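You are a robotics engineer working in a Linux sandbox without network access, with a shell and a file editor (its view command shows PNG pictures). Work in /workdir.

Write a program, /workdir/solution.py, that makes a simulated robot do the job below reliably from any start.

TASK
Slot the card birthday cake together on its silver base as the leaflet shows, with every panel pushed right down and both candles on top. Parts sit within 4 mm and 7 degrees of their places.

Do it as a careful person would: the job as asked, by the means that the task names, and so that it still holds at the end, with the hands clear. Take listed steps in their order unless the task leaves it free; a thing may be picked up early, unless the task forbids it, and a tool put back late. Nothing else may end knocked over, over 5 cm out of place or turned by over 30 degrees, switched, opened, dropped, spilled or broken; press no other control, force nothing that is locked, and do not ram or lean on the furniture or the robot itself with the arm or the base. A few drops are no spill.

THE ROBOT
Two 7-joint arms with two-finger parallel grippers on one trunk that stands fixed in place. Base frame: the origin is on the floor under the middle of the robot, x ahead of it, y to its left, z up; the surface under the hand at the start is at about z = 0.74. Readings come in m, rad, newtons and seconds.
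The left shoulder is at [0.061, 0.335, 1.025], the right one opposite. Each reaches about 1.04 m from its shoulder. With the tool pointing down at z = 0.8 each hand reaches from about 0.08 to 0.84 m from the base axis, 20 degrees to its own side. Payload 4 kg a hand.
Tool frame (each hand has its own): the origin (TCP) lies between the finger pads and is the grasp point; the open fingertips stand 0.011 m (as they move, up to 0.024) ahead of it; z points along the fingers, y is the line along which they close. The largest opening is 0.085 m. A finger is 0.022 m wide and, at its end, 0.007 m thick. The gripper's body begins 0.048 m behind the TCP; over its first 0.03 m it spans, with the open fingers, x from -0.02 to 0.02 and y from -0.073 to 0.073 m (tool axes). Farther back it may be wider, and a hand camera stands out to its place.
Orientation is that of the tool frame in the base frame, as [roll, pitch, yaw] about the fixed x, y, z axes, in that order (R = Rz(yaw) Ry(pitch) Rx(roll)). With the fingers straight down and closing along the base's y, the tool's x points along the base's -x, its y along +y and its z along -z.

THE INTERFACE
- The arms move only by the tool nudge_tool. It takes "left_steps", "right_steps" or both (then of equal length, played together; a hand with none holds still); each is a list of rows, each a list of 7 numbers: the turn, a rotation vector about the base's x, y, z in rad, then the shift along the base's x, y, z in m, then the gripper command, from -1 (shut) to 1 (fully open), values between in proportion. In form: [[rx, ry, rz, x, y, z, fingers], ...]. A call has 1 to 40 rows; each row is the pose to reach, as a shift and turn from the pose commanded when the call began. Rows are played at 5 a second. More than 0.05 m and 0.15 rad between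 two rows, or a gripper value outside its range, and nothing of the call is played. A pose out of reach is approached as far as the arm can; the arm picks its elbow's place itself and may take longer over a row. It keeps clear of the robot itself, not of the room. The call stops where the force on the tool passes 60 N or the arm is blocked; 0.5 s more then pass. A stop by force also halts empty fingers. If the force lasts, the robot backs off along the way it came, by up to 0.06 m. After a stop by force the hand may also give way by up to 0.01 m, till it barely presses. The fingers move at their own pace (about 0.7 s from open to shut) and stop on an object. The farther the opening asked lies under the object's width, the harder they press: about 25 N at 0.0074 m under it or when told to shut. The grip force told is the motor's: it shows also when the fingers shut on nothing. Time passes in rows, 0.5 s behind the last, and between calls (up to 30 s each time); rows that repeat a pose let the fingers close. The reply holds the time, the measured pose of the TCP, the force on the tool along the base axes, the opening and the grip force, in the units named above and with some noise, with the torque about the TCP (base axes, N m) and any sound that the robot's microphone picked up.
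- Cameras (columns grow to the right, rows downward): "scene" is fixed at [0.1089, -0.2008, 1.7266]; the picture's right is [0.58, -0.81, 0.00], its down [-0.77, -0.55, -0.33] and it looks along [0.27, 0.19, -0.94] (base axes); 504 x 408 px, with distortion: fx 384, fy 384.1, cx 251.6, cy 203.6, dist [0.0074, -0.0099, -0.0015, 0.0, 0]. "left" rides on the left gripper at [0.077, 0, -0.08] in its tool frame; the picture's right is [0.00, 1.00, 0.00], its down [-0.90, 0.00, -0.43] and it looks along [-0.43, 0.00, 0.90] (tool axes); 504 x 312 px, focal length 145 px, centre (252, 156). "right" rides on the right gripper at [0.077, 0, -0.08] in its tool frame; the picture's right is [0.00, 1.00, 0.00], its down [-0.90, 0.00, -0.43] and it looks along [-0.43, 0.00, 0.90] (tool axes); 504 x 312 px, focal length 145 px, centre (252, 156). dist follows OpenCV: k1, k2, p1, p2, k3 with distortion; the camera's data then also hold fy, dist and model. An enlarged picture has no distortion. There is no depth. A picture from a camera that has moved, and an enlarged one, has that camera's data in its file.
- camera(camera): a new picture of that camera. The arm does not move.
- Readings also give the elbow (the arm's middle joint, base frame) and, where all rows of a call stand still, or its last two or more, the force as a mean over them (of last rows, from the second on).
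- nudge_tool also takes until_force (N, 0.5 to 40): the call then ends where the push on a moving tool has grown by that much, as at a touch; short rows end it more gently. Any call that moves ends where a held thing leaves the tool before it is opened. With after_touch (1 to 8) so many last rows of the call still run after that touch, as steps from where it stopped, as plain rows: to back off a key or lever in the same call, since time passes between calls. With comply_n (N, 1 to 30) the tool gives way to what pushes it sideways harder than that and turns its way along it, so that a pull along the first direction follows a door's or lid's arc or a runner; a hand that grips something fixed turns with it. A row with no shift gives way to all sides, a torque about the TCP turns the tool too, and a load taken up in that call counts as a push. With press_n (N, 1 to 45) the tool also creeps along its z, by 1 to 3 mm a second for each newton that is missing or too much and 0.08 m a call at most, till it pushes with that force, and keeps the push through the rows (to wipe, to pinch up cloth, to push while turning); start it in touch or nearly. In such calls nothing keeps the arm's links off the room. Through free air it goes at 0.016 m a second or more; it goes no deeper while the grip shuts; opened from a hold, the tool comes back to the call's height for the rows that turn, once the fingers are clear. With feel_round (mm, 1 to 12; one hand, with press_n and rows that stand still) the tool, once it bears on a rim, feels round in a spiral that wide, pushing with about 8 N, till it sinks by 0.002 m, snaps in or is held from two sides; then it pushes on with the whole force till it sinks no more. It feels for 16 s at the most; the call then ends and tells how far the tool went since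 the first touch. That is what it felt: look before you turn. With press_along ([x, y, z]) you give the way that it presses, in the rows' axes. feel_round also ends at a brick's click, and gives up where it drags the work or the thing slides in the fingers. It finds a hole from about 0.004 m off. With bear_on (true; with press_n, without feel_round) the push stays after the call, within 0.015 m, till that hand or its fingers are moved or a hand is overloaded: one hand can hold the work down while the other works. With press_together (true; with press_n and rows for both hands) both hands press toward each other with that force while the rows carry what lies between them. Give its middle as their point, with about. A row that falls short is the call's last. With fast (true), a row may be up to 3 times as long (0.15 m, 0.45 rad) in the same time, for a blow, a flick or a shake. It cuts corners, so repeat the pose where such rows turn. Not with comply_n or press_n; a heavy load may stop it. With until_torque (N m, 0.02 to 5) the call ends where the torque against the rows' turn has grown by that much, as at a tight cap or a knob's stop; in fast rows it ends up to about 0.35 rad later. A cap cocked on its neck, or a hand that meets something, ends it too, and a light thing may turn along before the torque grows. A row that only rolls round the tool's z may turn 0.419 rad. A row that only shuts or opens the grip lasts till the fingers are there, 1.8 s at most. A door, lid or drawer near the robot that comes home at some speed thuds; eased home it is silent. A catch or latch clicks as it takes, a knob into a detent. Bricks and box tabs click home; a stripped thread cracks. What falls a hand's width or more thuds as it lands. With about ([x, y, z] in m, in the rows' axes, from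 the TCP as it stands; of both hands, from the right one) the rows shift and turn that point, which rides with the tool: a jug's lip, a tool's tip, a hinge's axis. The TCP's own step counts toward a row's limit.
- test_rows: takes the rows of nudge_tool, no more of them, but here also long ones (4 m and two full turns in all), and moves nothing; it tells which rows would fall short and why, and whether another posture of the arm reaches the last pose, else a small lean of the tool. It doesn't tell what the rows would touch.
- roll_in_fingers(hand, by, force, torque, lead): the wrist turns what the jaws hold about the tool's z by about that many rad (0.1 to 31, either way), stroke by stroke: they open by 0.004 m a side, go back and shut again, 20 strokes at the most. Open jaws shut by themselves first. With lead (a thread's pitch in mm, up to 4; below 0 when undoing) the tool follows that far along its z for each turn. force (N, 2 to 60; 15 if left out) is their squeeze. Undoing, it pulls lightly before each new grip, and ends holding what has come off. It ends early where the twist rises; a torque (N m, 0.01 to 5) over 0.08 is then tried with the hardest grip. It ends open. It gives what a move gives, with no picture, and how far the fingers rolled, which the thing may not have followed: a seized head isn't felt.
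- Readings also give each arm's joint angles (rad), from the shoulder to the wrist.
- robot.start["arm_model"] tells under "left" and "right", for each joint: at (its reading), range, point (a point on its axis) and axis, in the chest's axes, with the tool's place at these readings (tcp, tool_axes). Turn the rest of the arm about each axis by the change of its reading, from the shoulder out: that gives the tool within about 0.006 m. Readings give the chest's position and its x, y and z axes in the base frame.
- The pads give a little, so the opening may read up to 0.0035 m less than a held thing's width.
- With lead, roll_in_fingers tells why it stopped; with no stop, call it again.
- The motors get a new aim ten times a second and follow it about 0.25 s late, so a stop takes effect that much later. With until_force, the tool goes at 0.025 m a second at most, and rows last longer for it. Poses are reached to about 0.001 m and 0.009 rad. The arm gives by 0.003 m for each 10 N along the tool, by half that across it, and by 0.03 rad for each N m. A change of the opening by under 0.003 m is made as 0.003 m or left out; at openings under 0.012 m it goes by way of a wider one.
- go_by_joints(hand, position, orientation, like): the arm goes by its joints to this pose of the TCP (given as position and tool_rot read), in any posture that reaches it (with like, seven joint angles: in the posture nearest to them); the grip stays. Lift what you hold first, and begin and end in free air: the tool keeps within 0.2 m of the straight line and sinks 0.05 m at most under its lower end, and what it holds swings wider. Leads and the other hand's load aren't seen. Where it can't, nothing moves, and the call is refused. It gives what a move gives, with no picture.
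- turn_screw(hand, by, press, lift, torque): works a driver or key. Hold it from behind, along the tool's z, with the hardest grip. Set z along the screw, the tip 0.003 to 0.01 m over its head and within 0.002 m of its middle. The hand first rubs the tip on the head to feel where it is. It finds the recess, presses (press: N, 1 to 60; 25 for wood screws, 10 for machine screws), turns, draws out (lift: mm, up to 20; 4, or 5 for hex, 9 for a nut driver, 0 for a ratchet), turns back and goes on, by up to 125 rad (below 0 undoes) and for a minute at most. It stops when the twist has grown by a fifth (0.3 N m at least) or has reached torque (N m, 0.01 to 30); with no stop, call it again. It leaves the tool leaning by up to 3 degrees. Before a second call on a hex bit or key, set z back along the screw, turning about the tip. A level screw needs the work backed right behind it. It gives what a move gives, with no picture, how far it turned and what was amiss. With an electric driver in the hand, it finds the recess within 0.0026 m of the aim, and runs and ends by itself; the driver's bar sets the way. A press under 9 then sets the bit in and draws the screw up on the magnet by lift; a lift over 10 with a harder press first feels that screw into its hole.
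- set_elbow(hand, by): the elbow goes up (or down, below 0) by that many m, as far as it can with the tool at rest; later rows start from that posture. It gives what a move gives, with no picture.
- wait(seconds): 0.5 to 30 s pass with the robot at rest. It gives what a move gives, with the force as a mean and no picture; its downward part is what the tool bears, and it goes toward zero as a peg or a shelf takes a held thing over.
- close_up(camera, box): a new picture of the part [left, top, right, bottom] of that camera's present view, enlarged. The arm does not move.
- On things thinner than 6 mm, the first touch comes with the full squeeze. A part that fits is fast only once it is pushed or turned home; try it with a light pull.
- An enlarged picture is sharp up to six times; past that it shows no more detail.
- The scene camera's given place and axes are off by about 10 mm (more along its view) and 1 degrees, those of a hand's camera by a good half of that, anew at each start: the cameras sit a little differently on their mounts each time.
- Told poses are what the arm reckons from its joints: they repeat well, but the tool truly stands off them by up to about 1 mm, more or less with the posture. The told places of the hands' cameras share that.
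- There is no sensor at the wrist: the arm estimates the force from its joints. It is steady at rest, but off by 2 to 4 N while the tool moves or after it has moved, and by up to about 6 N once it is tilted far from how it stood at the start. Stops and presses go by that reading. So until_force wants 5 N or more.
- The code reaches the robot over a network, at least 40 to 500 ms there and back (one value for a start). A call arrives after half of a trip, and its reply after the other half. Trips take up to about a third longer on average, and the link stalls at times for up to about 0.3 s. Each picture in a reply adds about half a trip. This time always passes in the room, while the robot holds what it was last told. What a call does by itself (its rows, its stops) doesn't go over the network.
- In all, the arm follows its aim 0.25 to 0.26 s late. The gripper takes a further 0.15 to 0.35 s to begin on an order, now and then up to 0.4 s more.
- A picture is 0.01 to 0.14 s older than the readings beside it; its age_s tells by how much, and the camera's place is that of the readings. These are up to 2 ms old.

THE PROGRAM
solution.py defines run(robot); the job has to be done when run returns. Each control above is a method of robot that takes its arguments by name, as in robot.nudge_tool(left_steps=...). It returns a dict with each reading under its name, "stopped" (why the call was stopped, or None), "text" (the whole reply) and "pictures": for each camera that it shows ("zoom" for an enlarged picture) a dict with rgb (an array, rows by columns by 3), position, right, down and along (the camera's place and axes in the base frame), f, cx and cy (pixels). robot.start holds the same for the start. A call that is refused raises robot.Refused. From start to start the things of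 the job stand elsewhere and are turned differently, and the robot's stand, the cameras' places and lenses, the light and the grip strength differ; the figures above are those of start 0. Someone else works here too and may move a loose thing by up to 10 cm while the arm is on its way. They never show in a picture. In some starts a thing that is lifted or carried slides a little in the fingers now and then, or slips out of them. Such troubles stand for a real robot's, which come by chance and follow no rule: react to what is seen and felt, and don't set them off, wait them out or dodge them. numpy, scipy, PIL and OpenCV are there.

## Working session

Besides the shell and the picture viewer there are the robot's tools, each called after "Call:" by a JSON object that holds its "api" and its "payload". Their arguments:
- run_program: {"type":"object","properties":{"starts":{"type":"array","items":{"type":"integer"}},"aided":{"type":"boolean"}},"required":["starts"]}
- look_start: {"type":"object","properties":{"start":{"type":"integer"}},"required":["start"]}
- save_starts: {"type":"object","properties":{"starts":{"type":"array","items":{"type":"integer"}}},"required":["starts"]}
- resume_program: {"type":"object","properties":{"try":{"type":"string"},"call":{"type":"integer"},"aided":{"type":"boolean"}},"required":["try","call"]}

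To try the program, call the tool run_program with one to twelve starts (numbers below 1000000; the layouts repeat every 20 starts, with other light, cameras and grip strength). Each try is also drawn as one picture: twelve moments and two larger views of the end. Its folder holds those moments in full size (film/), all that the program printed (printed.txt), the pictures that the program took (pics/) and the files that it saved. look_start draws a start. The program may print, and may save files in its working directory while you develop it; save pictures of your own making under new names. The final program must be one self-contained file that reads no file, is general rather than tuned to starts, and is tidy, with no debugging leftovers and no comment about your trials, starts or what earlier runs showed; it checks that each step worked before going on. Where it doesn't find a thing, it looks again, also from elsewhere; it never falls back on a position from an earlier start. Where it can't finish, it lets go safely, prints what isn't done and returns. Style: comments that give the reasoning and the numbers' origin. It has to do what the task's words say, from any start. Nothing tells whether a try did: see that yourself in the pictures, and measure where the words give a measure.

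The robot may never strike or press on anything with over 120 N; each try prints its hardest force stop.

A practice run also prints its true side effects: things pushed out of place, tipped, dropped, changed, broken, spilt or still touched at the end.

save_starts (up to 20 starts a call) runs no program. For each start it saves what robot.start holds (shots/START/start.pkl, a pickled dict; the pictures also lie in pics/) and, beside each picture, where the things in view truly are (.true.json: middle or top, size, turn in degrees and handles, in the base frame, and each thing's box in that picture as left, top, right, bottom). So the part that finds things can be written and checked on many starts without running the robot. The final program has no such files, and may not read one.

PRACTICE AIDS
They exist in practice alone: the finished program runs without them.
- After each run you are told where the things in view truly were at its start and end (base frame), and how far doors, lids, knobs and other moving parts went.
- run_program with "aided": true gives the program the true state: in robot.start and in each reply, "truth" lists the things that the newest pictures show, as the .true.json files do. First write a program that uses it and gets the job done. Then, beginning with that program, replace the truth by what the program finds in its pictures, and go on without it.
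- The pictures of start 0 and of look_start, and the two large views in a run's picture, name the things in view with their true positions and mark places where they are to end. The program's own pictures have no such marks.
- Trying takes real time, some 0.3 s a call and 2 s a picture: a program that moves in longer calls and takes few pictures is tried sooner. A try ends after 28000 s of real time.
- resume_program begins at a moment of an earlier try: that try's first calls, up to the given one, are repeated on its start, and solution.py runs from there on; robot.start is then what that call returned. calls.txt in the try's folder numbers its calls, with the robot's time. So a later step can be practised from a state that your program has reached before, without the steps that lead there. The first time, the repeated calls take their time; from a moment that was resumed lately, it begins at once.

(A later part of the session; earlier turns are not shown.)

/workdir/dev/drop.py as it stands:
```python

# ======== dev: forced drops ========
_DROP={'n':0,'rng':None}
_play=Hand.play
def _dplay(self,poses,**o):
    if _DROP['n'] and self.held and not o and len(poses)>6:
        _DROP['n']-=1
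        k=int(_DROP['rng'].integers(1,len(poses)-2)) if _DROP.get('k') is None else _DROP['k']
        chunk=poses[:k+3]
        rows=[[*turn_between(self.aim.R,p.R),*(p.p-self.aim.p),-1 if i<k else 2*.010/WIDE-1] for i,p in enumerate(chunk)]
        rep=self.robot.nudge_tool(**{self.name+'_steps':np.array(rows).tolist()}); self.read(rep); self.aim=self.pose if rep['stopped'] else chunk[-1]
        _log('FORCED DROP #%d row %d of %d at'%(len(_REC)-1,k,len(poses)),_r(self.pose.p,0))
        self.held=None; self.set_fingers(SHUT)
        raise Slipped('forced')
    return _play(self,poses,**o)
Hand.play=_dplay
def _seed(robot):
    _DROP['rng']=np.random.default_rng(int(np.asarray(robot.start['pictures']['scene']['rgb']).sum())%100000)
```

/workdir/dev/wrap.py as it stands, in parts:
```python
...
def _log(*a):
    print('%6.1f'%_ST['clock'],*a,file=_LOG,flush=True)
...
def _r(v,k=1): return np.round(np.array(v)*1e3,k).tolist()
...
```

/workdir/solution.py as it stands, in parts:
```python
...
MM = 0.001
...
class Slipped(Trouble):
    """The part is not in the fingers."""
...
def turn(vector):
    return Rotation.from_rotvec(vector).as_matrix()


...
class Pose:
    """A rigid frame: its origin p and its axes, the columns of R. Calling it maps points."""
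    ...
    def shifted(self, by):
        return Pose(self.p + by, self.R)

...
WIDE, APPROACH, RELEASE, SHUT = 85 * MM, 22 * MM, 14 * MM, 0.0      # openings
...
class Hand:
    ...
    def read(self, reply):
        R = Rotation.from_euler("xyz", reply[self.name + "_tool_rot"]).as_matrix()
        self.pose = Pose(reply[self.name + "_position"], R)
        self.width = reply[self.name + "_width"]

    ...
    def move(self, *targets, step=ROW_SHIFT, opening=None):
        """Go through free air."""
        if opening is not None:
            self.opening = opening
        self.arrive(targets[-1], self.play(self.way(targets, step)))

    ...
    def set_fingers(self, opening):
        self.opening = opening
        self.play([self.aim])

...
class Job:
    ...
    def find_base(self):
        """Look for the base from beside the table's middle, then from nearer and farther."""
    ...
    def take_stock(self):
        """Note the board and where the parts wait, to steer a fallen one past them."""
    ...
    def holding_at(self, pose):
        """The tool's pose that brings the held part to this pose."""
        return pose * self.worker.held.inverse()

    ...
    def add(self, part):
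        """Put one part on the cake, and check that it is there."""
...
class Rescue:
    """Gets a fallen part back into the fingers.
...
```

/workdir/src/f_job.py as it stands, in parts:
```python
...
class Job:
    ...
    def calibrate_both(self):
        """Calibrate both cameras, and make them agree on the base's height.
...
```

```bash
cd /workdir && sed -n 1,400p src/f_job.py
```

```text
# ----------------------------------------------------------------------------------- the job
# Heights count from the base's top. The tallest things are the panels (0.088) and, at the very
# end, the candles on them (0.127).

CARRY = 0.11              # a carried panel's lowest point
CARRY_CANDLE = 0.145
LOOK = 0.13               # the tool while it looks at a standing part
TRAVEL = 0.2              # the empty tool
HOVER = 0.23              # the same when going by the joints, which may sink by 0.05
OVERVIEW = 0.3


class Aim:
    """How likely a slot is to lie so far off where it was seen, along the card and across it.

    The cameras are good to about 1 mm. Most of that error is the same from one part to the
    next, so what the taps tell is kept for the next part of the kind.
    """
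    STEP = 0.1 * MM

    def __init__(self, play):
        self.play = np.array(play)
        self.offsets = grid([0, 0, 0], 4 * MM, self.STEP)
        self.chance = np.exp(-(length(self.offsets) / MM) ** 2 / 2)

    def best(self):
        catches = ndimage.gaussian_filter(self.chance, 0.6 * self.play / self.STEP, mode="constant")
        return self.offsets[np.unravel_index(catches.argmax(), catches.shape)]

    def note(self, offset, went_in):
        fits = 0.9 * np.exp(-length((self.offsets - offset)[..., :2] / self.play) ** 4) + 0.02
        self.chance *= fits if went_in else 1 - fits
        if went_in:
            self.chance = ndimage.gaussian_filter(self.chance, 0.5 * MM / self.STEP)


class Job:
    def __init__(self, robot):
        self.robot = robot
        self.hands = [Hand(robot, "left"), Hand(robot, "right")]    # the worker, the watcher
        self.base = None
        self.board = None         # points all over its top
        self.stands = {}          # each part's pose in its holder
        self.parts = leaflet()
        self.todo = list(self.parts)
        self.aims = {(hand, colour): Aim(PLAY[colour]) for hand in self.hands for colour in PLAY}

    @property
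    def worker(self):
        return self.hands[0]

    @property
    def watcher(self):
        return self.hands[1]

    def over_base(self, x, y, z):
        return self.base.p + [x, y, z]

    def do(self):
        self.find_base()
        self.calibrate_both()
        self.take_stock()
        while self.todo:
            self.add(self.todo[0])
            self.todo.pop(0)
        self.stand_up([part for part in self.parts if not part.tiers])

    # ---- the base and the cameras

    def find_base(self):
        """Look for the base from beside the table's middle, then from nearer and farther."""
        for x in (0.45, 0.35, 0.55):
            for hand in self.hands:
                hand.unwind([x, hand.side * 0.3, TABLE + 0.34])
            middle = [0.5, 0, TABLE + BOARD_THICKNESS + BASE_THICKNESS]
            scene = View(self.robot.camera(camera="scene")["pictures"]["scene"])
            views = [scene] + [hand.look() for hand in self.hands]
            spots = [spot_base(view, middle, 0.35) for view in views]
            place, score = max(spots, key=lambda spot: spot[1])
            if score > DISC_SCORE:
                self.base = upright(place)
                return
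        raise Trouble("the base is nowhere to be seen")

    def respot_base(self, hand):
        """Find the base anew in a whole picture: it is loose, and may have been moved."""
        place, score = spot_base(hand.look(), self.base.p, 0.15)
        if score > DISC_SCORE:
            self.base = Pose(place, self.base.R)

    def calibrate(self, hand):
        """Find how the hand's camera really sits, and the base with it.

        Three views half a turn apart in all swing the camera round the tool's axis, which
        shows where that axis is. A fourth, slanted one from aside fixes the heights.
        """
        for _ in range(3):
            hand.move(pointing_down(self.over_base(0, 0, TRAVEL), hand.neutral))
            self.respot_base(hand)
            sightings = []
            for quarters in (1, 2, 3):
                hand.move(pointing_down(self.over_base(0, 0, 0.11), hand.side * quarters * QUARTER))
                seen, edges = empty_base_edges(hand.look(self.base(BASE_BOX * 1.1)), self.base)
                self.base = seen.at_height(self.base.p[2])
                sightings.append(edges)
            self.watch(hand)
            sightings.append(empty_base_edges(hand.look(self.base(BASE_BOX * 1.1)), self.base)[1])
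            mount, base, misfit = fit_mount(sightings, self.base)
            # A view has 210 edge points; those of a good fit lie within about 0.15 mm.
            fewest = min(len(edges.points) for edges in sightings)
            if fewest > 80 and np.mean(abs(misfit) < 0.5) > 0.85:
                hand.mount, self.base = mount, base
                return
        raise Trouble(f"the {hand.name} camera's views of the base do not agree")

    def calibrate_both(self):
        """Calibrate both cameras, and make them agree on the base's height.

        A camera's height on its hand trades against the base's, by 0.5 mm and rarely by 2 mm.
        Left so, the rim would look too large or too small to the other camera.
        """
        levels = []
        for hand in self.hands:
            self.calibrate(hand)
            levels.append(self.base.p[2])
            self.go_aside(hand)
        self.base = self.base.at_height(np.mean(levels))
        for hand, level in zip(self.hands, levels):
            lowered = hand.camera.shifted(Z * (level - self.base.p[2]))
            hand.mount = hand.camera.inverse() * lowered * hand.mount

    def go_high(self, hand, p):
        """Go up, and over to there in a plain posture."""
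        if hand.aim.p[2] < self.base.p[2] + HOVER - 0.01:
            hand.move(hand.rise_to(self.base.p[2] + HOVER))
        hand.unwind(p)

    def go_aside(self, hand, ahead=0.0, out=0.29):
        """Go high over the hand's half of the board, well clear of the other hand."""
        self.go_high(hand, self.over_base(ahead, hand.side * out, OVERVIEW))

    def watch(self, hand, swing=0.0):
        """Stand beside the base, looking across it with the fingers out of the picture."""
        beside = pointing_down([0, hand.side * 0.21, 0.23], hand.inward, lean=0.7)
        post = upright(self.base.p, hand.side * swing) * beside
        if length(hand.aim.p - post.p) > 0.015:
            hand.move(hand.rise_to(self.base.p[2] + TRAVEL), post, opening=WIDE)

    def empty_slots(self):
        return np.array([part.place.p[0] for part in self.todo if part.colour == "pink"])

    def see_base(self, slots=()):
        """Measure the base with the worker's camera, which shares the errors of its arm.

        Returns how far it has moved.
        """
        hand, before = self.worker, self.base
        for _ in range(3):
            view = hand.look(self.base(BASE_BOX))
            base = track_base(view, self.base, slots)
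            if base:
                self.base = base if len(self.empty_slots()) else align_base(view, base)
                return length(base.p - before.p)
            hand.move(hand.aim.shifted(Z * 0.02))     # straight up, the way is always free
            self.respot_base(hand)
        raise Trouble("the base is not in view")

    def see_slots(self):
        """Measure the base from over its middle, where all the empty slots are in view."""
        hand = self.worker
        over = pointing_down(self.over_base(0, 0, TRAVEL), self.seat(self.todo[0]).yaw)
        hand.move(hand.rise_to(over.p[2]), over)
        self.see_base(self.empty_slots())

    # ---- finding and taking a part

    def overview(self, hand, ahead=0.0):
        """A picture of the hand's half of the board."""
        self.go_aside(hand, ahead)
        half = corners([-0.22, -hand.side * 0.1, 0], [0.2, hand.side * 0.45, 0])
        return hand.look(self.base.p + half)

    def take_stock(self):
        """Note the board and where the parts wait, to steer a fallen one past them."""
        views = [self.overview(hand) for hand in self.hands[::-1]]
        places = grid(self.base.p - Z * BASE_THICKNESS, 0.48, 1.5 * MM)
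        self.board = np.vstack([places[board_area(view, places)] for view in views])
        for part in self.parts:
            for guess in (guess for view in views for guess in survey(view, self.base, part)):
                if all(length((guess.p - other.p)[:2]) > 0.025 for other in self.stands.values()):
                    self.stands[part] = guess
                    break

    def find(self, part):
        """Where the part stands, or None; the hand on whose side that is becomes the worker."""
        emptied = [pose.p for other, pose in self.stands.items() if other not in self.todo]
        for ahead, swing in ((0, 0), (-0.06, 0.35), (0.04, -0.35)):
            for _ in self.hands:
                guesses = survey(self.overview(self.worker, ahead), self.base, part)
                # An empty holder looks much like a small panel, so those come last.
                guesses.sort(key=lambda guess: any(length(guess.p - p) < 0.025 for p in emptied))
                for guess in guesses:
                    pose = self.look_closely(part, guess, swing)
                    if pose:
                        return pose
                self.hands.reverse()
        return None

    def look_closely(self, part, guess, swing):
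        """Look at the part's face, about 35 degrees from above, from beyond it."""
        hand = self.worker
        yaw = nearest_yaw(guess.yaw + QUARTER, hand.neutral) + swing
        for lean in np.linspace(0.3, 0, 7):       # upright enough to be within reach
            spot = upright(guess.p, yaw)(-X * lean / 15)
            tool = pointing_down(spot, yaw, lean).at_height(self.base.p[2] + LOOK)
            if hand.reach(tool) < WRIST_FAR:
                break
        travel = self.base.p[2] + TRAVEL
        hand.move(hand.rise_to(travel), tool.at_height(travel), tool, opening=WIDE)
        return match_standing(hand.look(guess(part.box(15 * MM))), part, guess)

    def grip_pose(self, part, pose):
        """The tool's pose to take the part that stands there."""
        hand = self.worker

        def tool(along, lean):
            tips = [along, 0, part.height - part.grip_depth]
            return tool_at(pose * pointing_down(tips, lean=lean))

        if hand.reach(tool(part.grip_along, 0)) > WRIST_NEAR:
            return tool(part.grip_along, 0)
        # Too near the shoulder: take it towards the end (45 mm out clears the crossing panel
        # at 30 mm) and lean the wrist away along the card.
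        away = np.sign((pose.p - hand.shoulder) @ pose.R[:, 0])
        along = away * min(45 * MM, part.width / 2) if part.tiers else 0
        for lean in np.linspace(0, 0.35, 15):
            if hand.reach(tool(along, -away * lean)) > WRIST_NEAR:
                break
        return tool(along, -away * lean)

    def grip(self, part, pose):
        """Bring the open fingers down over the standing part, and shut them on its faces."""
        hand = self.worker
        if hand.push(self.grip_pose(part, pose)) < 3 * MM:
            hand.set_fingers(SHUT)
            if CARD / 2 < hand.width < 2 * CARD:
                hand.note_hold(hand.pose.inverse() * pose)
                return
        self.let_go()
        raise Slipped("the fingers missed it")

    def take(self, part, pose):
        """Take the part that stands there, while the watcher stands by."""
        hand = self.worker
        self.watch(self.watcher)
        # Of the two ways round, take the one that leaves the wrist room for the turn to its place.
        wanted = hand.side * (2.5 if part.tiers else 1.5) * QUARTER
        pose = upright(pose.p, nearest_yaw(pose.yaw, wanted))
        tool = self.grip_pose(part, pose)
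        over = tool.at_height(self.base.p[2] + LOOK)
        hand.move(hand.rise_to(over.p[2]), over, tool.shifted(Z * (part.grip_depth + 10 * MM)),
                  opening=APPROACH)
        self.grip(part, pose)
        for twin, stand in list(self.stands.items()):     # it may have taken the other of two
            if part in self.stands and twin.name == part.name and length(stand.p - pose.p) < 0.025:
                self.stands[twin], self.stands[part] = self.stands[part], stand

    def set_down(self, part):
        """Stand the held part on the board, with the fingers loosely round it; returns its pose."""
        hand = self.worker
        foot = self.over_base(-0.04, hand.side * 0.15, part.tab - BASE_THICKNESS)
        if hand.held.R[0, 2] < 0.6:
            spot = upright(foot, hand.neutral)
            self.carry(part, spot)
        else:
            # A scooped candle lies 70 degrees askew in the fingers, so the tool has to lean. Rows
            # would swing the elbow out for that; at this yaw the wrist does it within its ranges.
            spot = upright(foot, hand.side * 1.0)
            self.go_aside(hand)
            hand.swing(self.holding_at(spot).at_height(self.base.p[2] + HOVER),
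                       [-0.1, 0.8, 0, 1.5, -0.8, 1.7, 2.6])
        hand.move(self.holding_at(spot.shifted(Z * 0.03)))
        hand.push(self.holding_at(spot.shifted(-Z * 4 * MM)))
        hand.held = None
        # Bearing down with 10 N as they open, the fingers get 3 mm farther over a shallow hold.
        hand.move(hand.pose.shifted(-Z * 3 * MM), opening=12 * MM)
        return spot

    def regrip(self, part):
        """Take a fresh, straight grip on the held part."""
        self.inspect(part)
        self.grip(part, self.set_down(part))
        if not part.tiers:                        # righting the tool has swung the elbow inward
            self.go_aside(self.worker)
        self.see_slots()

    def retrieve(self, part, near, radius):
        """Pick the part up if it lies fallen within the radius; False if it is not seen there."""
        rescue = Rescue(self, part)
        pose = rescue.search(near, radius)
        if pose:
            rescue.pick_up(pose)
            self.regrip(part)
        return bool(pose)

    def fetch(self, part):
        """Take the part from where it stands, or else from wherever it lies."""
        self.see_slots()
        pose = self.find(part)
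        if pose:
            self.take(part, pose)
        elif not self.retrieve(part, self.base.p, 0.45):
            raise Trouble(f"the {part.name} was not found")

    # ---- putting it in

    def holding_at(self, pose):
        """The tool's pose that brings the held part to this pose."""
        return pose * self.worker.held.inverse()

    def carry(self, part, pose):
        """Draw the held part straight up, gently at first, and bring it high over this pose."""
        hand = self.worker
        z = self.base.p[2] + (CARRY + part.tab if part.tiers else CARRY_CANDLE)
        now = hand.aim * hand.held
        way = [now.shifted(Z * 8 * MM), now.at_height(z), pose.at_height(z)]
        hand.move(*map(self.holding_at, way))

    def inspect(self, part, least=0.0):
        """Show the part's face to the watcher over the base, to see how it lies in the fingers.

        It counts as having slid if a corner is off by more than the least.
        """
        hand = self.worker
        # With the tool upright over the middle, the arm gets there however the part is held.
        self.carry(part, pointing_down(self.base.p, hand.neutral) * hand.held)
        for swing in (0, 0.25):
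            self.watch(self.watcher, swing)
            guess = hand.pose * hand.held
            pose = match_held(self.watcher.look(guess(part.box(20 * MM))), part, guess)
            if pose:
                if length(pose(part.box(0)) - guess(part.box(0))).max() > least:
                    hand.note_hold(hand.pose.inverse() * pose)
                return

    def seat(self, part):
        """The part's place on the base, turned the way round that suits the wrist."""
        place = self.base * part.place
        return upright(place.p, nearest_yaw(place.yaw, self.worker.side * 2.5 * QUARTER))

    def lower(self, part):
        """Tap with the held part till its slot takes it, and lower it; True if it is in.

        A tap asks for 4 mm more than the slot's mouth allows, which makes about 6 N. Heights
        are good to about 1 mm, so a part that bears 2 mm early has slid in the fingers.
        """
        hand, aim = self.worker, self.aims[self.worker, part.colour]
        for _ in range(5):
            offset = aim.best()
            over, tap = (self.holding_at(self.seat(part) * Pose(offset + Z * (part.catch + height)))
                         for height in (3 * MM, -4 * MM))
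            over_mouth = hand.push(over, over, tap) - 4 * MM
            if over_mouth > 2 * MM:
                return False
            aim.note(offset, went_in=over_mouth < -2 * MM)
            if over_mouth < -2 * MM:
                return self.sink(part, offset)
        return False

    def sink(self, part, offset):
        """Slide the part down its slot; True if it is deep enough to be let go.

        A pink panel can lean by 3 degrees, which puts it 2 mm beside a cream one's slit. So a
        part that sticks before the last crossing, 17 mm over its seat, is raised a little and
        tried to both sides. The slits bite at half its height. Before that it would topple if
        let go; after that, drawn out askew, it would wedge and take pink panels along.
        """
        hand = self.worker
        for along, rise in ((0, 0), (2 * MM, 4 * MM), (-2 * MM, 4 * MM)):
            end = self.holding_at(self.seat(part) * Pose(offset + X * along + Z * part.release))
            way = [end.at_height(hand.aim.p[2] + rise)] if rise else []
            proud = hand.push(*way, end) + part.release
            if proud < 14 * MM:
                return True
        return proud < part.height / 2 - 3 * MM

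    def put_in(self, part):
        """Bring the held part into its place; False if it wants a fresh grip for that."""
        hand = self.worker
        for attempt in range(4):
            if attempt:
                self.inspect(part)
                self.see_slots()
            elif part.colour == "cream":
                # It meets nothing for half its way down, so no tap would tell that it has slid.
                # The two hands' cameras disagree by up to 2.5 mm.
                self.inspect(part, least=3 * MM)
            if part.height - hand.held.inverse()(Z * FINGERTIP)[2] < part.grip_depth / 2:
                return False                      # it hangs by too little to be pushed
            self.carry(part, self.seat(part))
```

```bash
cd /workdir && sed -n 401,800p src/f_job.py
```

```text
            self.see_base()
            # However far it may have slid in the fingers, it hangs clear at this height.
            rise = part.catch + part.grip_depth + 3 * MM
            clear = self.holding_at(self.seat(part)).shifted(Z * rise)
            hand.move(clear.at_height(hand.aim.p[2]), clear)
            if self.see_base() < 3 * MM and self.lower(part):
                return True
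        return False

    def let_go(self):
        """Take any push off, open just enough, and draw the fingers straight up."""
        hand = self.worker
        hand.held = None
        hand.play([hand.pose])
        hand.set_fingers(max(RELEASE, hand.opening))
        hand.move(hand.aim.shifted(Z * 0.035), step=0.02)

    def press_down(self, part):
        """Push on the panel's top edge with the shut fingertips; returns how high it stays."""
        hand = self.worker
        tool = tool_at(self.seat(part) * pointing_down([part.grip_along, 0, part.height]))
        over = tool.at_height(max(tool.p[2] + 0.025, hand.aim.p[2]))
        hand.move(over, over, opening=SHUT)
        proud = hand.push(tool.shifted(-Z * 6 * MM)) - 6 * MM
        hand.move(over)
        return proud

    def settle(self, part):
        """True if the part just let go is home: a candle by sight, a panel by pushing it down.

        Under the push a panel that is home reads 1 mm low, give or take 1 mm; a miss reads 6 mm
        low. One that stays high in its slot has at least righted itself, and is gripped again.
        """
        if not part.tiers:
            self.watch(self.worker)
            return self.see_candle(part) is not None
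        for _ in range(2):
            proud = self.press_down(part)
            if abs(proud + MM) < 3.5 * MM:
                return True
            if self.see_base() < 2 * MM:          # if it was shoved, the push came down beside
                break
        if 0 < proud < min(part.catch, part.height / 2):
            self.worker.set_fingers(RELEASE)
            self.grip(part, self.seat(part).shifted(Z * proud))
        return False

    def add(self, part):
        """Put one part on the cake, and check that it is there."""
        lost = None               # where it got away, or was let go
        setbacks = 0
        for _ in range(8):
            try:
                if self.worker.held:
                    self.regrip(part)
                elif lost is None:
                    self.fetch(part)
                elif not self.retrieve(part, lost, 0.19):
                    # Over its place it may have dropped right in.
                    if abs(flat(lost - self.seat(part).p)) < 0.06 and self.settle(part):
                        return
                    if not self.worker.held:
                        self.fetch(part)
                if self.put_in(part):
                    lost = self.seat(part).p
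                    self.let_go()
                    if self.settle(part):
                        return
            except Slipped:
                lost = self.worker.pose.p
            except (Trouble, self.robot.Refused) as trouble:
                setbacks += 1
                if setbacks == 3 or isinstance(trouble, Lost):
                    raise
        raise Trouble(f"the {part.name} would not go into its place")

    # ---- the candles

    def see_candle(self, part):
        """The pose of the candle on the cake, or None.

        From its own side, its lowest 25 mm show against the tall cream panel.
        """
        seat = self.base * part.place
        hand = max(self.hands, key=lambda hand: hand.side * part.place.p[1])
        for swing in (0, 0.25):
            self.watch(hand, swing)
            pose = match_candle(hand.look(seat(part.box(15 * MM))), seat, 0, 25 * MM,
                                [5 * MM, 0, 4 * MM, 0, 0.2, 0])
            if pose and abs(pose.p[2] - seat.p[2]) < 3.5 * MM:
                return pose
        return None

    def stand_up(self, candles):
        """See that the candles stand upright, and right those that lean.

        A candle balances on the pink panel's edge within 3 degrees, or tips over to 9.
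        """
        shifts = np.zeros(len(candles))
        for _ in range(8):
            poses = [self.see_candle(part) for part in candles]
            if not all(poses):
                raise Trouble("a candle is not in its place")
            leans = np.array([pose.R[:, 2] @ self.base.R[:, 0] for pose in poses])
            worst = abs(leans).argmax()
            if abs(leans[worst]) < np.radians(4.5):
                return
            self.cage(candles[worst], shifts[worst])
            self.watch(self.worker)
            shifts[worst] -= np.sign(leans[worst]) * MM
        raise Trouble("a candle leans")

    def cage(self, part, shift):
        """Bring the fingers up to both edges of a candle, 1.5 mm short of squeezing it."""
        hand = self.worker
        tips = (self.base * part.place)([shift, 0, CANDLE_BODY - 8 * MM])
        tool = tool_at(pointing_down(tips, self.base.yaw + hand.inward))
        hand.move(tool.at_height(self.base.p[2] + TRAVEL), tool.shifted(Z * 0.03), opening=40 * MM)
        if hand.push(tool) < 3 * MM:
            hand.set_fingers(CANDLE_WIDTH + 1.5 * MM)
            hand.set_fingers(30 * MM)
        self.let_go()

    def finish(self):
        """Take both hands clear. What one still holds is first set down on the board."""
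        if self.base is None:                     # they have not come down yet
            return
        if self.worker.held:
            with suppress(Trouble, self.robot.Refused):
                self.set_down(self.todo[0])
                self.let_go()
        for hand in self.hands:
            with suppress(Trouble, self.robot.Refused):
                self.go_aside(hand)


class Rescue:
    """Gets a fallen part back into the fingers.

    A flat card cannot be pinched off the board. So it is pushed to the board's edge till its top
    overhangs, and there a finger goes under it.
    """
    LEAN = np.radians(55)         # of the scooping tool; any more, and its body meets the table
    GAP = 13 * MM                 # lets the upper finger pass over the card

    def __init__(self, job, part):
        self.job, self.part, self.hand = job, part, None
        self.chart()

    def chart(self):
        """Map the board, the base, the holders and the parts that stand.

        If this part stands in its holder or on the cake, it needs no rescue.
        """
        job = self.job
        places = job.stands | {part: job.seat(part) for part in job.parts if part not in job.todo}
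        square = grid(job.base.p, BASE_RADIUS, MM)
        disc = square[length(square - job.base.p) < BASE_RADIUS]
        blocks = [stand(part.holder()) for part, stand in job.stands.items()]
        cards = [pose(part.outline()) for part, pose in places.items() if part is not self.part]
        self.clutter = Clutter(job.board, [disc, *blocks], cards)
        self.standing = [*places.items(), (self.part, job.seat(self.part))]

    def use(self, hand):
        """Make this hand the worker. It may need the other's side, so the other goes far out."""
        job = self.job
        if hand is not self.hand:
            job.hands.sort(key=lambda other: other is not hand)
            job.go_aside(job.watcher, 0.56 - job.base.p[0], 0.4)
            self.hand = hand

    def reaching(self, *tools):
        """The hand that reaches all these poses, the nearer one if both do, or None."""
        able = [hand for hand in self.job.hands if all(map(hand.reaches, tools))]
        return min(able, key=lambda hand: hand.reach(tools[0]), default=None)

    def view(self, spot, aside):
        """A picture of what lies round the spot, taken from above and so far aside; or None."""
        job = self.job
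        self.use(max(job.hands, key=lambda hand: hand.side * spot[1]))
        over = pointing_down(spot + aside, self.hand.neutral) * Pose(-self.hand.camera.p)
        try:
            job.go_high(self.hand, over.at_height(job.base.p[2] + HOVER).p)
        except job.robot.Refused:                 # too near the trunk
            return None
        box = np.r_[spot[:2], self.clutter.board] + corners([-0.11, -0.11, 0], [0.11, 0.11, 0])
        return self.hand.look(box)

    def see_candle(self, spot):
        views = [self.view(spot, Y * aside) for aside in (-0.07, 0.07)]
        return match_fallen_candle(views, self.standing) if all(views) else None

    def see_panel(self, spot, aside=0.0):
        view = self.view(spot, aside)
        return view and match_fallen(view, self.part, self.clutter, self.standing)

    def see_low_panel(self, spot):
        """The pose on which two looks from different sides agree, or None.

        A single row of dots also matches stretches of other panels, but not alike from two sides.
        """
        pose = self.see_panel(spot)
        if pose is None:
            return None
        middle, across = self.part.middle(pose), np.cross(Z, pose.R[:, 0])
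        for aside in (0.09, -0.09, 0, 0.17, -0.17):
            if abs((spot - middle) @ across - aside) > 0.05:
                again = self.see_panel(middle, aside * across)
                if (again and length(self.part.middle(again) - middle) < 8 * MM
                        and again.R[:, 2] @ pose.R[:, 2] > np.cos(0.4)):
                    return again
        return None

    def search(self, near, radius):
        """The fallen part's pose, or None. The steps let one picture or another show all of it."""
        see = {0: self.see_candle, 1: self.see_low_panel}.get(len(self.part.tiers), self.see_panel)
        spots = near + grid([0, 0, 0], radius, 0.06).reshape(-1, 3) * [1, 1.5, 1]
        by_board = self.clutter.height(spots, 0.02) >= self.clutter.board
        spots = spots[by_board & (length(spots - near) < radius)]
        for spot in sorted(spots, key=lambda spot: length(spot - near)):
            pose = see(spot)
            if pose:
                return pose
        return None

    def options(self, pose, berth):
        """What can be tried: its cost, where the fingers go, where the part goes, and the act.

        Taking the part goes before any push, till it has come to nothing twice.
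        """
        rim = pose(self.part.outline())
        if self.clutter.inside[self.clutter.cells(flat(rim))].max() < 4 * MM:
            return                                # nothing gets it back up onto the board
        middle, grip = rim.mean(axis=0), berth.grip(pose)
        if grip is not None:
            yield -0.06, grip, middle, partial(self.scoop, berth, pose, grip)
        for tool, held in plan_pinches(self.part, pose, self.clutter):
            if self.reaching(tool):
                yield -0.06, tool.p, middle, partial(self.pinch, tool, held)
        plans = [(plan_pushes, self.sweep)]
        if abs(flat(rim - self.job.base.p)).min() > BASE_RADIUS - 3 * MM:   # or that comes along
            plans.append((plan_drags, self.drag))
        for plan, stroke in plans:
            for push in plan(self.part, pose, self.clutter, berth):
                if self.reaching(push.start, push.end):
                    yield push.cost, push.start.p, push.goal, partial(self.shove, push, stroke)

    def pick_up(self, pose):
        """Take the part where it leans, or push it to its berth, looking after each try."""
        part, ends = self.part, np.outer([0, self.part.height], Z)
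        berth = Berth(self.job.board, part, part.middle(pose))
        duds = []                 # where the fingers went since the part last moved
        nearest, patience = np.inf, 0

        def doubt(option):
            return option[0] + 0.05 * sum(length(option[1] - dud) < 0.015 for dud in duds)

        while True:
            cost = berth.cost(flat(part.middle(pose)), flat(pose.R[:, 2]))
            if cost < nearest - 5 * MM:           # a dozen more tries after each real gain
                nearest, patience = cost, 12
            options = list(self.options(pose, berth))
            if not (options and patience):
                raise Lost(f"the fallen {part.name} could not be picked up")
            patience -= 1
            _, spot, goal, act = min(options, key=doubt)
            with suppress(Trouble):
                act()
            if self.hand.held:
                return
            self.chart()
            before, pose = pose, self.search(goal, 0.19)
            if pose is None:
                raise Slipped("it is out of sight")
            duds = [] if length(pose(ends) - before(ends)).max() > 4 * MM else duds + [spot]

    def lift(self, held, *way):
        """Shut the fingers and lift the part, gently while it swings in; then go this way."""
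        hand = self.hand
        hand.set_fingers(SHUT)
        hand.note_hold(held if held.R[1, 1] > 0 else held.yawed(np.pi))
        top = hand.aim.shifted(Z * 0.1)
        with suppress(Slipped):
            hand.move(top, step=5 * MM)
        hand.move(top, *way)

    def over_gap(self, tool):
        """The tool, turned as it is, high over a place that is always within reach."""
        return Pose(self.job.over_base(0, self.hand.side * 0.15, HOVER), tool.R)

    def withdraw(self, first):
        """Make this first step, out of touch, and go back up to the gap."""
        hand = self.hand
        off = hand.aim.shifted(first)
        clear = off.at_height(max(off.p[2] + 0.02, self.job.base.p[2] + LOOK))
        hand.move(off, off.shifted(Z * 0.02), clear, self.over_gap(off))

    def pinch(self, tool, held):
        """Bring the open fingers round the top edge of a leaning part, and take it."""
        self.use(self.reaching(tool))
        hand, near = self.hand, tool * Pose(-Z * 0.03)
        high = self.over_gap(pointing_down(tool.p, tool.yaw + np.pi))
        self.job.go_aside(hand)
        with suppress(Trouble):
            hand.move(high, near.at_height(self.job.base.p[2] + LOOK + 0.02), opening=APPROACH)
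            hand.push(near, tool)
        if length(hand.pose.p - tool.p) < 4 * MM:
            self.lift(held, high)
        else:
            self.withdraw(-tool.R[:, 2] * 0.02)

    def shove(self, push, stroke):
        """Come over the part and make the stroke; it may push the base along, so look at that."""
        job = self.job
        self.use(self.reaching(push.start, push.end))
        hand, back = self.hand, push.start.p - push.end.p
        job.go_aside(hand)
        with suppress(Trouble):
            over = push.start.at_height(job.base.p[2] + LOOK)
            hand.move(self.over_gap(push.start), over, opening=SHUT)
            stroke(push)
        self.withdraw(back / length(back) * 3 * MM + Z * MM)
        job.see_base()

    def sweep(self, push):
        """Lower the shut tips and run them along, as long as they neither stick nor ride up.

        They ride up on a flat card unless they run right on the floor, so that is felt first.
        They may rub on the board, but would drag the loose base or a holder along.
        """
        hand, z = self.hand, push.start.p[2]
        feel = 4 * MM if push.on_floor else 0
        over = hand.push(push.start.shifted(-Z * feel))
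        if over > feel + 3 * MM:                  # they came down on something
            return
        if push.on_floor and over > MM:
            loose = z - FINGERTIP > self.clutter.board + MM
            z = hand.pose.p[2] + (0.5 if loose else -0.3) * MM
        stages = int(length(push.end.p - push.start.p) / 0.025) + 2
        for spot in np.linspace(push.start.p, push.end.p, stages):
            target = Pose(spot, push.start.R).at_height(z)
            if hand.push(target) > 1.5 * MM or length(hand.pose.p - target.p) > 4 * MM:
                return

    def drag(self, push):
        """Bear on the part with 7 N, which is 2 mm of the arm's give, and draw it along."""
        hand = self.hand
        if 0 < hand.push(push.start.shifted(-Z * 8 * MM)) < 18 * MM:    # it is where it was seen
            z = hand.pose.p[2] - 2 * MM
            hand.play([push.start.at_height(z)])
            hand.play(hand.way([push.end.at_height(z)], 5 * MM), press_n=7, until_force=20)
            hand.play(hand.way([hand.aim.shifted(Z * 0.015)], 5 * MM))
            hand.aim = hand.pose                  # the press has made the commanded pose creep

    def scoop(self, berth, pose, grip):
        """Slide the lower finger along the table, under the top edge; shut, and lift.

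        The hand of that side reaches round from the middle, with its camera towards the robot.
        It leans in full only low down; higher up, the wrist would bend past its stop.
        """
        job = self.job
        self.use(max(job.hands, key=lambda hand: hand.side * berth.side))
        hand, side, board = self.hand, berth.side, self.clutter.board

        def tool(ahead, z, lean=self.LEAN, gap=self.GAP):
            """The pose that has the lower fingertip so far past the top edge, at that height."""
            tip = [grip[0], grip[1] + side * ahead, z]
            R = turn(-Z * side * berth.OUTWARD) @ turn(X * side * lean) @ pointing_down(tip).R
            return Pose(tip, R) * Pose([0, side * gap / 2, -FINGERTIP])

        way = [pointing_down(job.over_base(-0.1, side * 0.15, HOVER), side * QUARTER),
               tool(0, board + 0.18, lean=0.35), tool(0, board + 0.08)]
        job.go_aside(hand)
        hand.move(*way, tool(-0.01, board + 0.02), opening=self.GAP)
        # Its back meets the table when the fingertip is 5 mm under the board's top.
        z = board - 3.5 * MM
        if hand.push(tool(-0.01, z)) > 2 * MM:
            hand.move(*way[::-1])
            return
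        hand.move(tool(-0.01, z), tool(0.01, z), step=3 * MM)
        # Lifted, the card swings into the pads' plane, held by its top 8 mm.
        self.lift(tool(8 * MM, grip[2], QUARTER, 0).inverse() * pose, *way[1::-1])


def run(robot):
    job = Job(robot)
    try:
        job.do()
        print("The cake is built.")
    except (Trouble, robot.Refused) as trouble:
        print(f"The cake is not finished: {trouble}.")
        if job.todo:
            print("Not put in: " + ", ".join(part.name for part in job.todo))
    job.finish()
```

```bash
cd /workdir && cat > dev/x22.py <<'EOF'
# one tall panel is toppled over the board's far edge; bounded
_put=Job.put_in
def _dput(job,part):
    rng=_DROP['rng']; hand=job.worker
    if _DROP['left']:
        _DROP['left']=0
        now=hand.aim*hand.held; up=now.shifted(Z*rng.uniform(.012,.035))
        out=Pose(up.p+X*rng.uniform(.002,.012),turn(Y*rng.uniform(.05,.2))@up.R)
        hand.move(job.holding_at(up),job.holding_at(out)); hand.held=None
        hand.move(hand.aim.shifted(Z*.06),opening=12*MM,step=.015)
        _log('FORCED DROP #%d'%(len(_REC)-1),_r(out.p-now.p,0)); hand.set_fingers(SHUT)
        raise Slipped('forced')
    _log('#%d RESCUED'%(len(_REC)-1))
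    raise KeyboardInterrupt
Job.put_in=_dput
_view=Rescue.view
def _dview(s,*a):
    if len(_REC)>300: _log('#%d CAPPED'%(len(_REC)-1)); raise KeyboardInterrupt
    return _view(s,*a)
Rescue.view=_dview
def _ddo(job):
    job.find_base(); job.calibrate_both(); job.take_stock()
    _DROP['left']=1
    k=0 if _DROP['rng'].random()<.6 else 5
    job.todo=job.parts[k:k+1]+[p for p in job.parts if p is not job.parts[k]]
    try: job.add(job.parts[k])
    except KeyboardInterrupt: pass
Job.do=_ddo
_run2=run
def run(robot):
    _seed(robot); _run2(robot)
EOF
cat src/*.py dev/wrap.py dev/drop.py dev/x22.py > solution.py; python -c "import ast;ast.parse(open('solution.py').read())"; cat dev/rs.sh
```

```text
#!/bin/bash
# short rescue log of a run
python - "$@" <<'P'
import sys,re
for run in sys.argv[1:]:
    print('==',run); on=False; none=0; push=''; line=''
    for l in open('/workdir/runs/%s/log.txt'%run):
        l=re.sub(r'\.0\b','',l.strip()); w=l.split()
        if 'FORCED' in l or 'slipped out' in l: on=True
        if not on or re.search(r'unwind|swing None|track_base|note |survey|TROUBLE #\d+ forced',l): continue
        if ' push short' in l: push+=' [%s%s]'%(w[4],'!' if w[-1]=='stop' else ''); continue
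        if 'match_fallen None' in l or 'candle None' in l and 'match' in l or 'match_standing None' in l: none+=1; continue
        l=re.sub(r'^\S+ ','',l); l=re.sub(r' \([\d.]+s\)| panel| None| tyaw \S+| cost \d+| score','',l).replace(', ',',').replace('match_','').replace('floor ','')
        m=re.search(r' err \[(.*?)\]',l)
        if m: l=l.replace(m.group(0),' e%.0f'%sum(float(v)**2 for v in m.group(1).split(','))**.5)
        if none: l='(%d none) '%none+l
        if ' shove ' in l: print(l+push,end=' | ')
        elif re.search(' (lower|press_down|take|regrip) ',l) and 'False' not in l: pass
        else: print(l+push)
        none=0; push=''
        if re.search(r'#\d+ add ',l): on=False
P
```

Call:
{"api": "run_program", "payload": {"starts": [408,402,405,407], "aided": true}}

```text
start 408: the program ran to its end; ended at 636 s after 285 calls; force stops 0; side effects: none; picture: runs/071_start408/film.png
truly, at the start (base frame, m): low pink card panel middle [0.428, 0.305, 0.771], turned -90.0 degrees; medium pink card panel middle [0.597, 0.305, 0.785], turned -90.0 degrees; tall pink card panel middle [0.653, 0.305, 0.798], turned -90.0 degrees; medium pink card panel middle [0.541, 0.305, 0.785], turned -90.0 degrees; low pink card panel middle [0.484, 0.305, 0.771], turned -90.0 degrees; low cream card panel middle [0.484, -0.275, 0.767], turned -90.0 degrees; medium cream card panel middle [0.54, -0.275, 0.781], turned -90.0 degrees; tall cream card panel middle [0.652, -0.275, 0.794], turned -90.0 degrees; medium cream card panel middle [0.596, -0.275, 0.781], turned -90.0 degrees; low cream card panel middle [0.428, -0.275, 0.767], turned -90.0 degrees; card candle middle [0.425, 0.055, 0.777], turned -90.0 degrees; card candle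 middle [0.425, -0.025, 0.777], turned -90.0 degrees; slotted silver base middle [0.565, 0.015, 0.756], turned -90.0 degrees; blue project board middle [0.54, 0.015, 0.751], turned -90.0 degrees; birthday cake leaflet middle [0.817, 0.012, 0.873], turned -90.0 degrees
truly, at the end (base frame, m): low pink card panel middle [0.428, 0.305, 0.771], turned -90.0 degrees; medium pink card panel middle [0.596, 0.305, 0.785], turned -90.0 degrees; tall pink card panel middle [0.652, 0.305, 0.798], turned -90.0 degrees; medium pink card panel middle [0.54, 0.305, 0.785], turned -90.0 degrees; low pink card panel middle [0.484, 0.305, 0.771], turned -90.0 degrees; low cream card panel middle [0.484, -0.275, 0.767], turned -90.0 degrees; medium cream card panel middle [0.54, -0.275, 0.781], turned -90.0 degrees; tall cream card panel middle [0.525, -0.089, 0.759], turned 180.0 degrees; medium cream card panel middle [0.596, -0.276, 0.781], turned -90.0 degrees; low cream card panel middle [0.428, -0.275, 0.767], turned -90.0 degrees; card candle middle [0.425, 0.055, 0.777], turned -90.0 degrees; card candle middle [0.425, -0.025, 0.777], turned -90.0 degrees; birthday cake leaflet middle [0.829, 0.075, 0.873], turned -95.0 degrees; slotted silver base middle [0.565, 0.015, 0.756], turned -90.0 degrees; blue project board middle [0.54, 0.015, 0.751], turned -90.0 degrees
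The cake is built.

start 402: the program ran to its end; ended at 650 s after 243 calls; force stops 0; side effects: none; picture: runs/071_start402/film.png
truly, at the start (base frame, m): low pink card panel middle [0.328, 0.305, 0.771], turned -90.0 degrees; medium pink card panel middle [0.497, 0.305, 0.785], turned -90.0 degrees; tall pink card panel middle [0.553, 0.305, 0.798], turned -90.0 degrees; medium pink card panel middle [0.441, 0.305, 0.785], turned -90.0 degrees; low pink card panel middle [0.384, 0.305, 0.771], turned -90.0 degrees; low cream card panel middle [0.384, -0.275, 0.767], turned -90.0 degrees; medium cream card panel middle [0.44, -0.275, 0.781], turned -90.0 degrees; tall cream card panel middle [0.552, -0.275, 0.794], turned -90.0 degrees; medium cream card panel middle [0.496, -0.275, 0.781], turned -90.0 degrees; low cream card panel middle [0.328, -0.275, 0.767], turned -90.0 degrees; card candle middle [0.325, 0.055, 0.777], turned -90.0 degrees; card candle middle [0.325, -0.025, 0.777], turned -90.0 degrees; birthday cake leaflet middle [0.751, -0.097, 0.873], turned -83.0 degrees; slotted silver base middle [0.465, 0.015, 0.756], turned -90.0 degrees; blue project board middle [0.44, 0.015, 0.751], turned -90.0 degrees
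truly, at the end (base frame, m): low pink card panel middle [0.328, 0.305, 0.771], turned -90.0 degrees; medium pink card panel middle [0.496, 0.305, 0.785], turned -90.0 degrees; tall pink card panel middle [0.422, 0.117, 0.759], turned 2.0 degrees; medium pink card panel middle [0.44, 0.305, 0.785], turned -90.0 degrees; low pink card panel middle [0.384, 0.305, 0.771], turned -90.0 degrees; low cream card panel middle [0.384, -0.275, 0.767], turned -90.0 degrees; medium cream card panel middle [0.44, -0.275, 0.781], turned -90.0 degrees; tall cream card panel middle [0.552, -0.275, 0.794], turned -90.0 degrees; medium cream card panel middle [0.496, -0.275, 0.781], turned -90.0 degrees; low cream card panel middle [0.328, -0.275, 0.767], turned -90.0 degrees; card candle middle [0.325, 0.055, 0.777], turned -90.0 degrees; card candle middle [0.325, -0.025, 0.777], turned -90.0 degrees; birthday cake leaflet middle [0.751, -0.097, 0.873], turned -83.0 degrees; slotted silver base middle [0.465, 0.015, 0.756], turned -90.0 degrees; blue project board middle [0.44, 0.015, 0.751], turned -90.0 degrees
The cake is built.

start 405: the program ran to its end; ended at 371 s after 168 calls; force stops 0; side effects: none; picture: runs/071_start405/film.png
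truly, at the start (base frame, m): low pink card panel middle [0.278, 0.255, 0.771], turned -90.0 degrees; medium pink card panel middle [0.447, 0.255, 0.785], turned -90.0 degrees; tall pink card panel middle [0.503, 0.255, 0.798], turned -90.0 degrees; medium pink card panel middle [0.391, 0.255, 0.785], turned -90.0 degrees; low pink card panel middle [0.334, 0.255, 0.771], turned -90.0 degrees; low cream card panel middle [0.334, -0.325, 0.767], turned -90.0 degrees; medium cream card panel middle [0.39, -0.325, 0.781], turned -90.0 degrees; tall cream card panel middle [0.502, -0.325, 0.794], turned -90.0 degrees; medium cream card panel middle [0.446, -0.325, 0.781], turned -90.0 degrees; low cream card panel middle [0.278, -0.325, 0.767], turned -90.0 degrees; card candle middle [0.275, 0.005, 0.777], turned -90.0 degrees; card candle middle [0.275, -0.075, 0.777], turned -90.0 degrees; birthday cake leaflet middle [0.688, 0.094, 0.873], turned -94.0 degrees; slotted silver base middle [0.415, -0.035, 0.756], turned -90.0 degrees; blue project board middle [0.39, -0.035, 0.751], turned -90.0 degrees
truly, at the end (base frame, m): low pink card panel middle [0.278, 0.255, 0.771], turned -90.0 degrees; medium pink card panel middle [0.446, 0.255, 0.785], turned -90.0 degrees; tall pink card panel middle [0.375, 0.155, 0.774], turned -1.0 degrees; medium pink card panel middle [0.391, 0.256, 0.787], turned -90.0 degrees; low pink card panel middle [0.334, 0.255, 0.771], turned -90.0 degrees; low cream card panel middle [0.334, -0.325, 0.767], turned -90.0 degrees; medium cream card panel middle [0.39, -0.325, 0.781], turned -90.0 degrees; tall cream card panel middle [0.502, -0.325, 0.794], turned -90.0 degrees; medium cream card panel middle [0.446, -0.325, 0.781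], turned -90.0 degrees; low cream card panel middle [0.278, -0.325, 0.767], turned -90.0 degrees; card candle middle [0.275, 0.005, 0.777], turned -90.0 degrees; card candle middle [0.275, -0.075, 0.777], turned -90.0 degrees; birthday cake leaflet middle [0.69, 0.093, 0.873], turned -94.0 degrees; slotted silver base middle [0.414, -0.037, 0.756], turned -89.0 degrees; blue project board middle [0.39, -0.035, 0.751], turned -90.0 degrees
The cake is built.

start 407: the program ran to its end; ended at 619 s after 248 calls; force stops 0; side effects: none; picture: runs/071_start407/film.png
truly, at the start (base frame, m): low pink card panel middle [0.428, 0.305, 0.771], turned -90.0 degrees; medium pink card panel middle [0.597, 0.305, 0.785], turned -90.0 degrees; tall pink card panel middle [0.653, 0.305, 0.798], turned -90.0 degrees; medium pink card panel middle [0.541, 0.305, 0.785], turned -90.0 degrees; low pink card panel middle [0.484, 0.305, 0.771], turned -90.0 degrees; low cream card panel middle [0.484, -0.275, 0.767], turned -90.0 degrees; medium cream card panel middle [0.54, -0.275, 0.781], turned -90.0 degrees; tall cream card panel middle [0.652, -0.275, 0.794], turned -90.0 degrees; medium cream card panel middle [0.596, -0.275, 0.781], turned -90.0 degrees; low cream card panel middle [0.428, -0.275, 0.767], turned -90.0 degrees; card candle middle [0.425, 0.055, 0.777], turned -90.0 degrees; card candle middle [0.425, -0.025, 0.777], turned -90.0 degrees; slotted silver base middle [0.565, 0.015, 0.756], turned -90.0 degrees; blue project board middle [0.54, 0.015, 0.751], turned -90.0 degrees; birthday cake leaflet middle [0.851, -0.047, 0.873], turned -95.0 degrees
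truly, at the end (base frame, m): low pink card panel middle [0.428, 0.305, 0.771], turned -90.0 degrees; medium pink card panel middle [0.596, 0.305, 0.785], turned -90.0 degrees; tall pink card panel middle [0.525, 0.208, 0.775], turned -1.0 degrees; medium pink card panel middle [0.54, 0.306, 0.786], turned -90.0 degrees; low pink card panel middle [0.484, 0.305, 0.771], turned -90.0 degrees; low cream card panel middle [0.484, -0.275, 0.767], turned -90.0 degrees; medium cream card panel middle [0.54, -0.275, 0.781], turned -90.0 degrees; tall cream card panel middle [0.652, -0.275, 0.794], turned -90.0 degrees; medium cream card panel middle [0.596, -0.275, 0.781], turned -90.0 degrees; low cream card panel middle [0.428, -0.275, 0.767], turned -90.0 degrees; card candle middle [0.425, 0.055, 0.777], turned -90.0 degrees; card candle middle [0.425, -0.025, 0.777], turned -90.0 degrees; slotted silver base middle [0.564, 0.015, 0.756], turned -90.0 degrees; blue project board middle [0.54, 0.015, 0.751], turned -90.0 degrees; birthday cake leaflet middle [0.851, -0.047, 0.873], turned -95.0 degrees
The cake is built.
```

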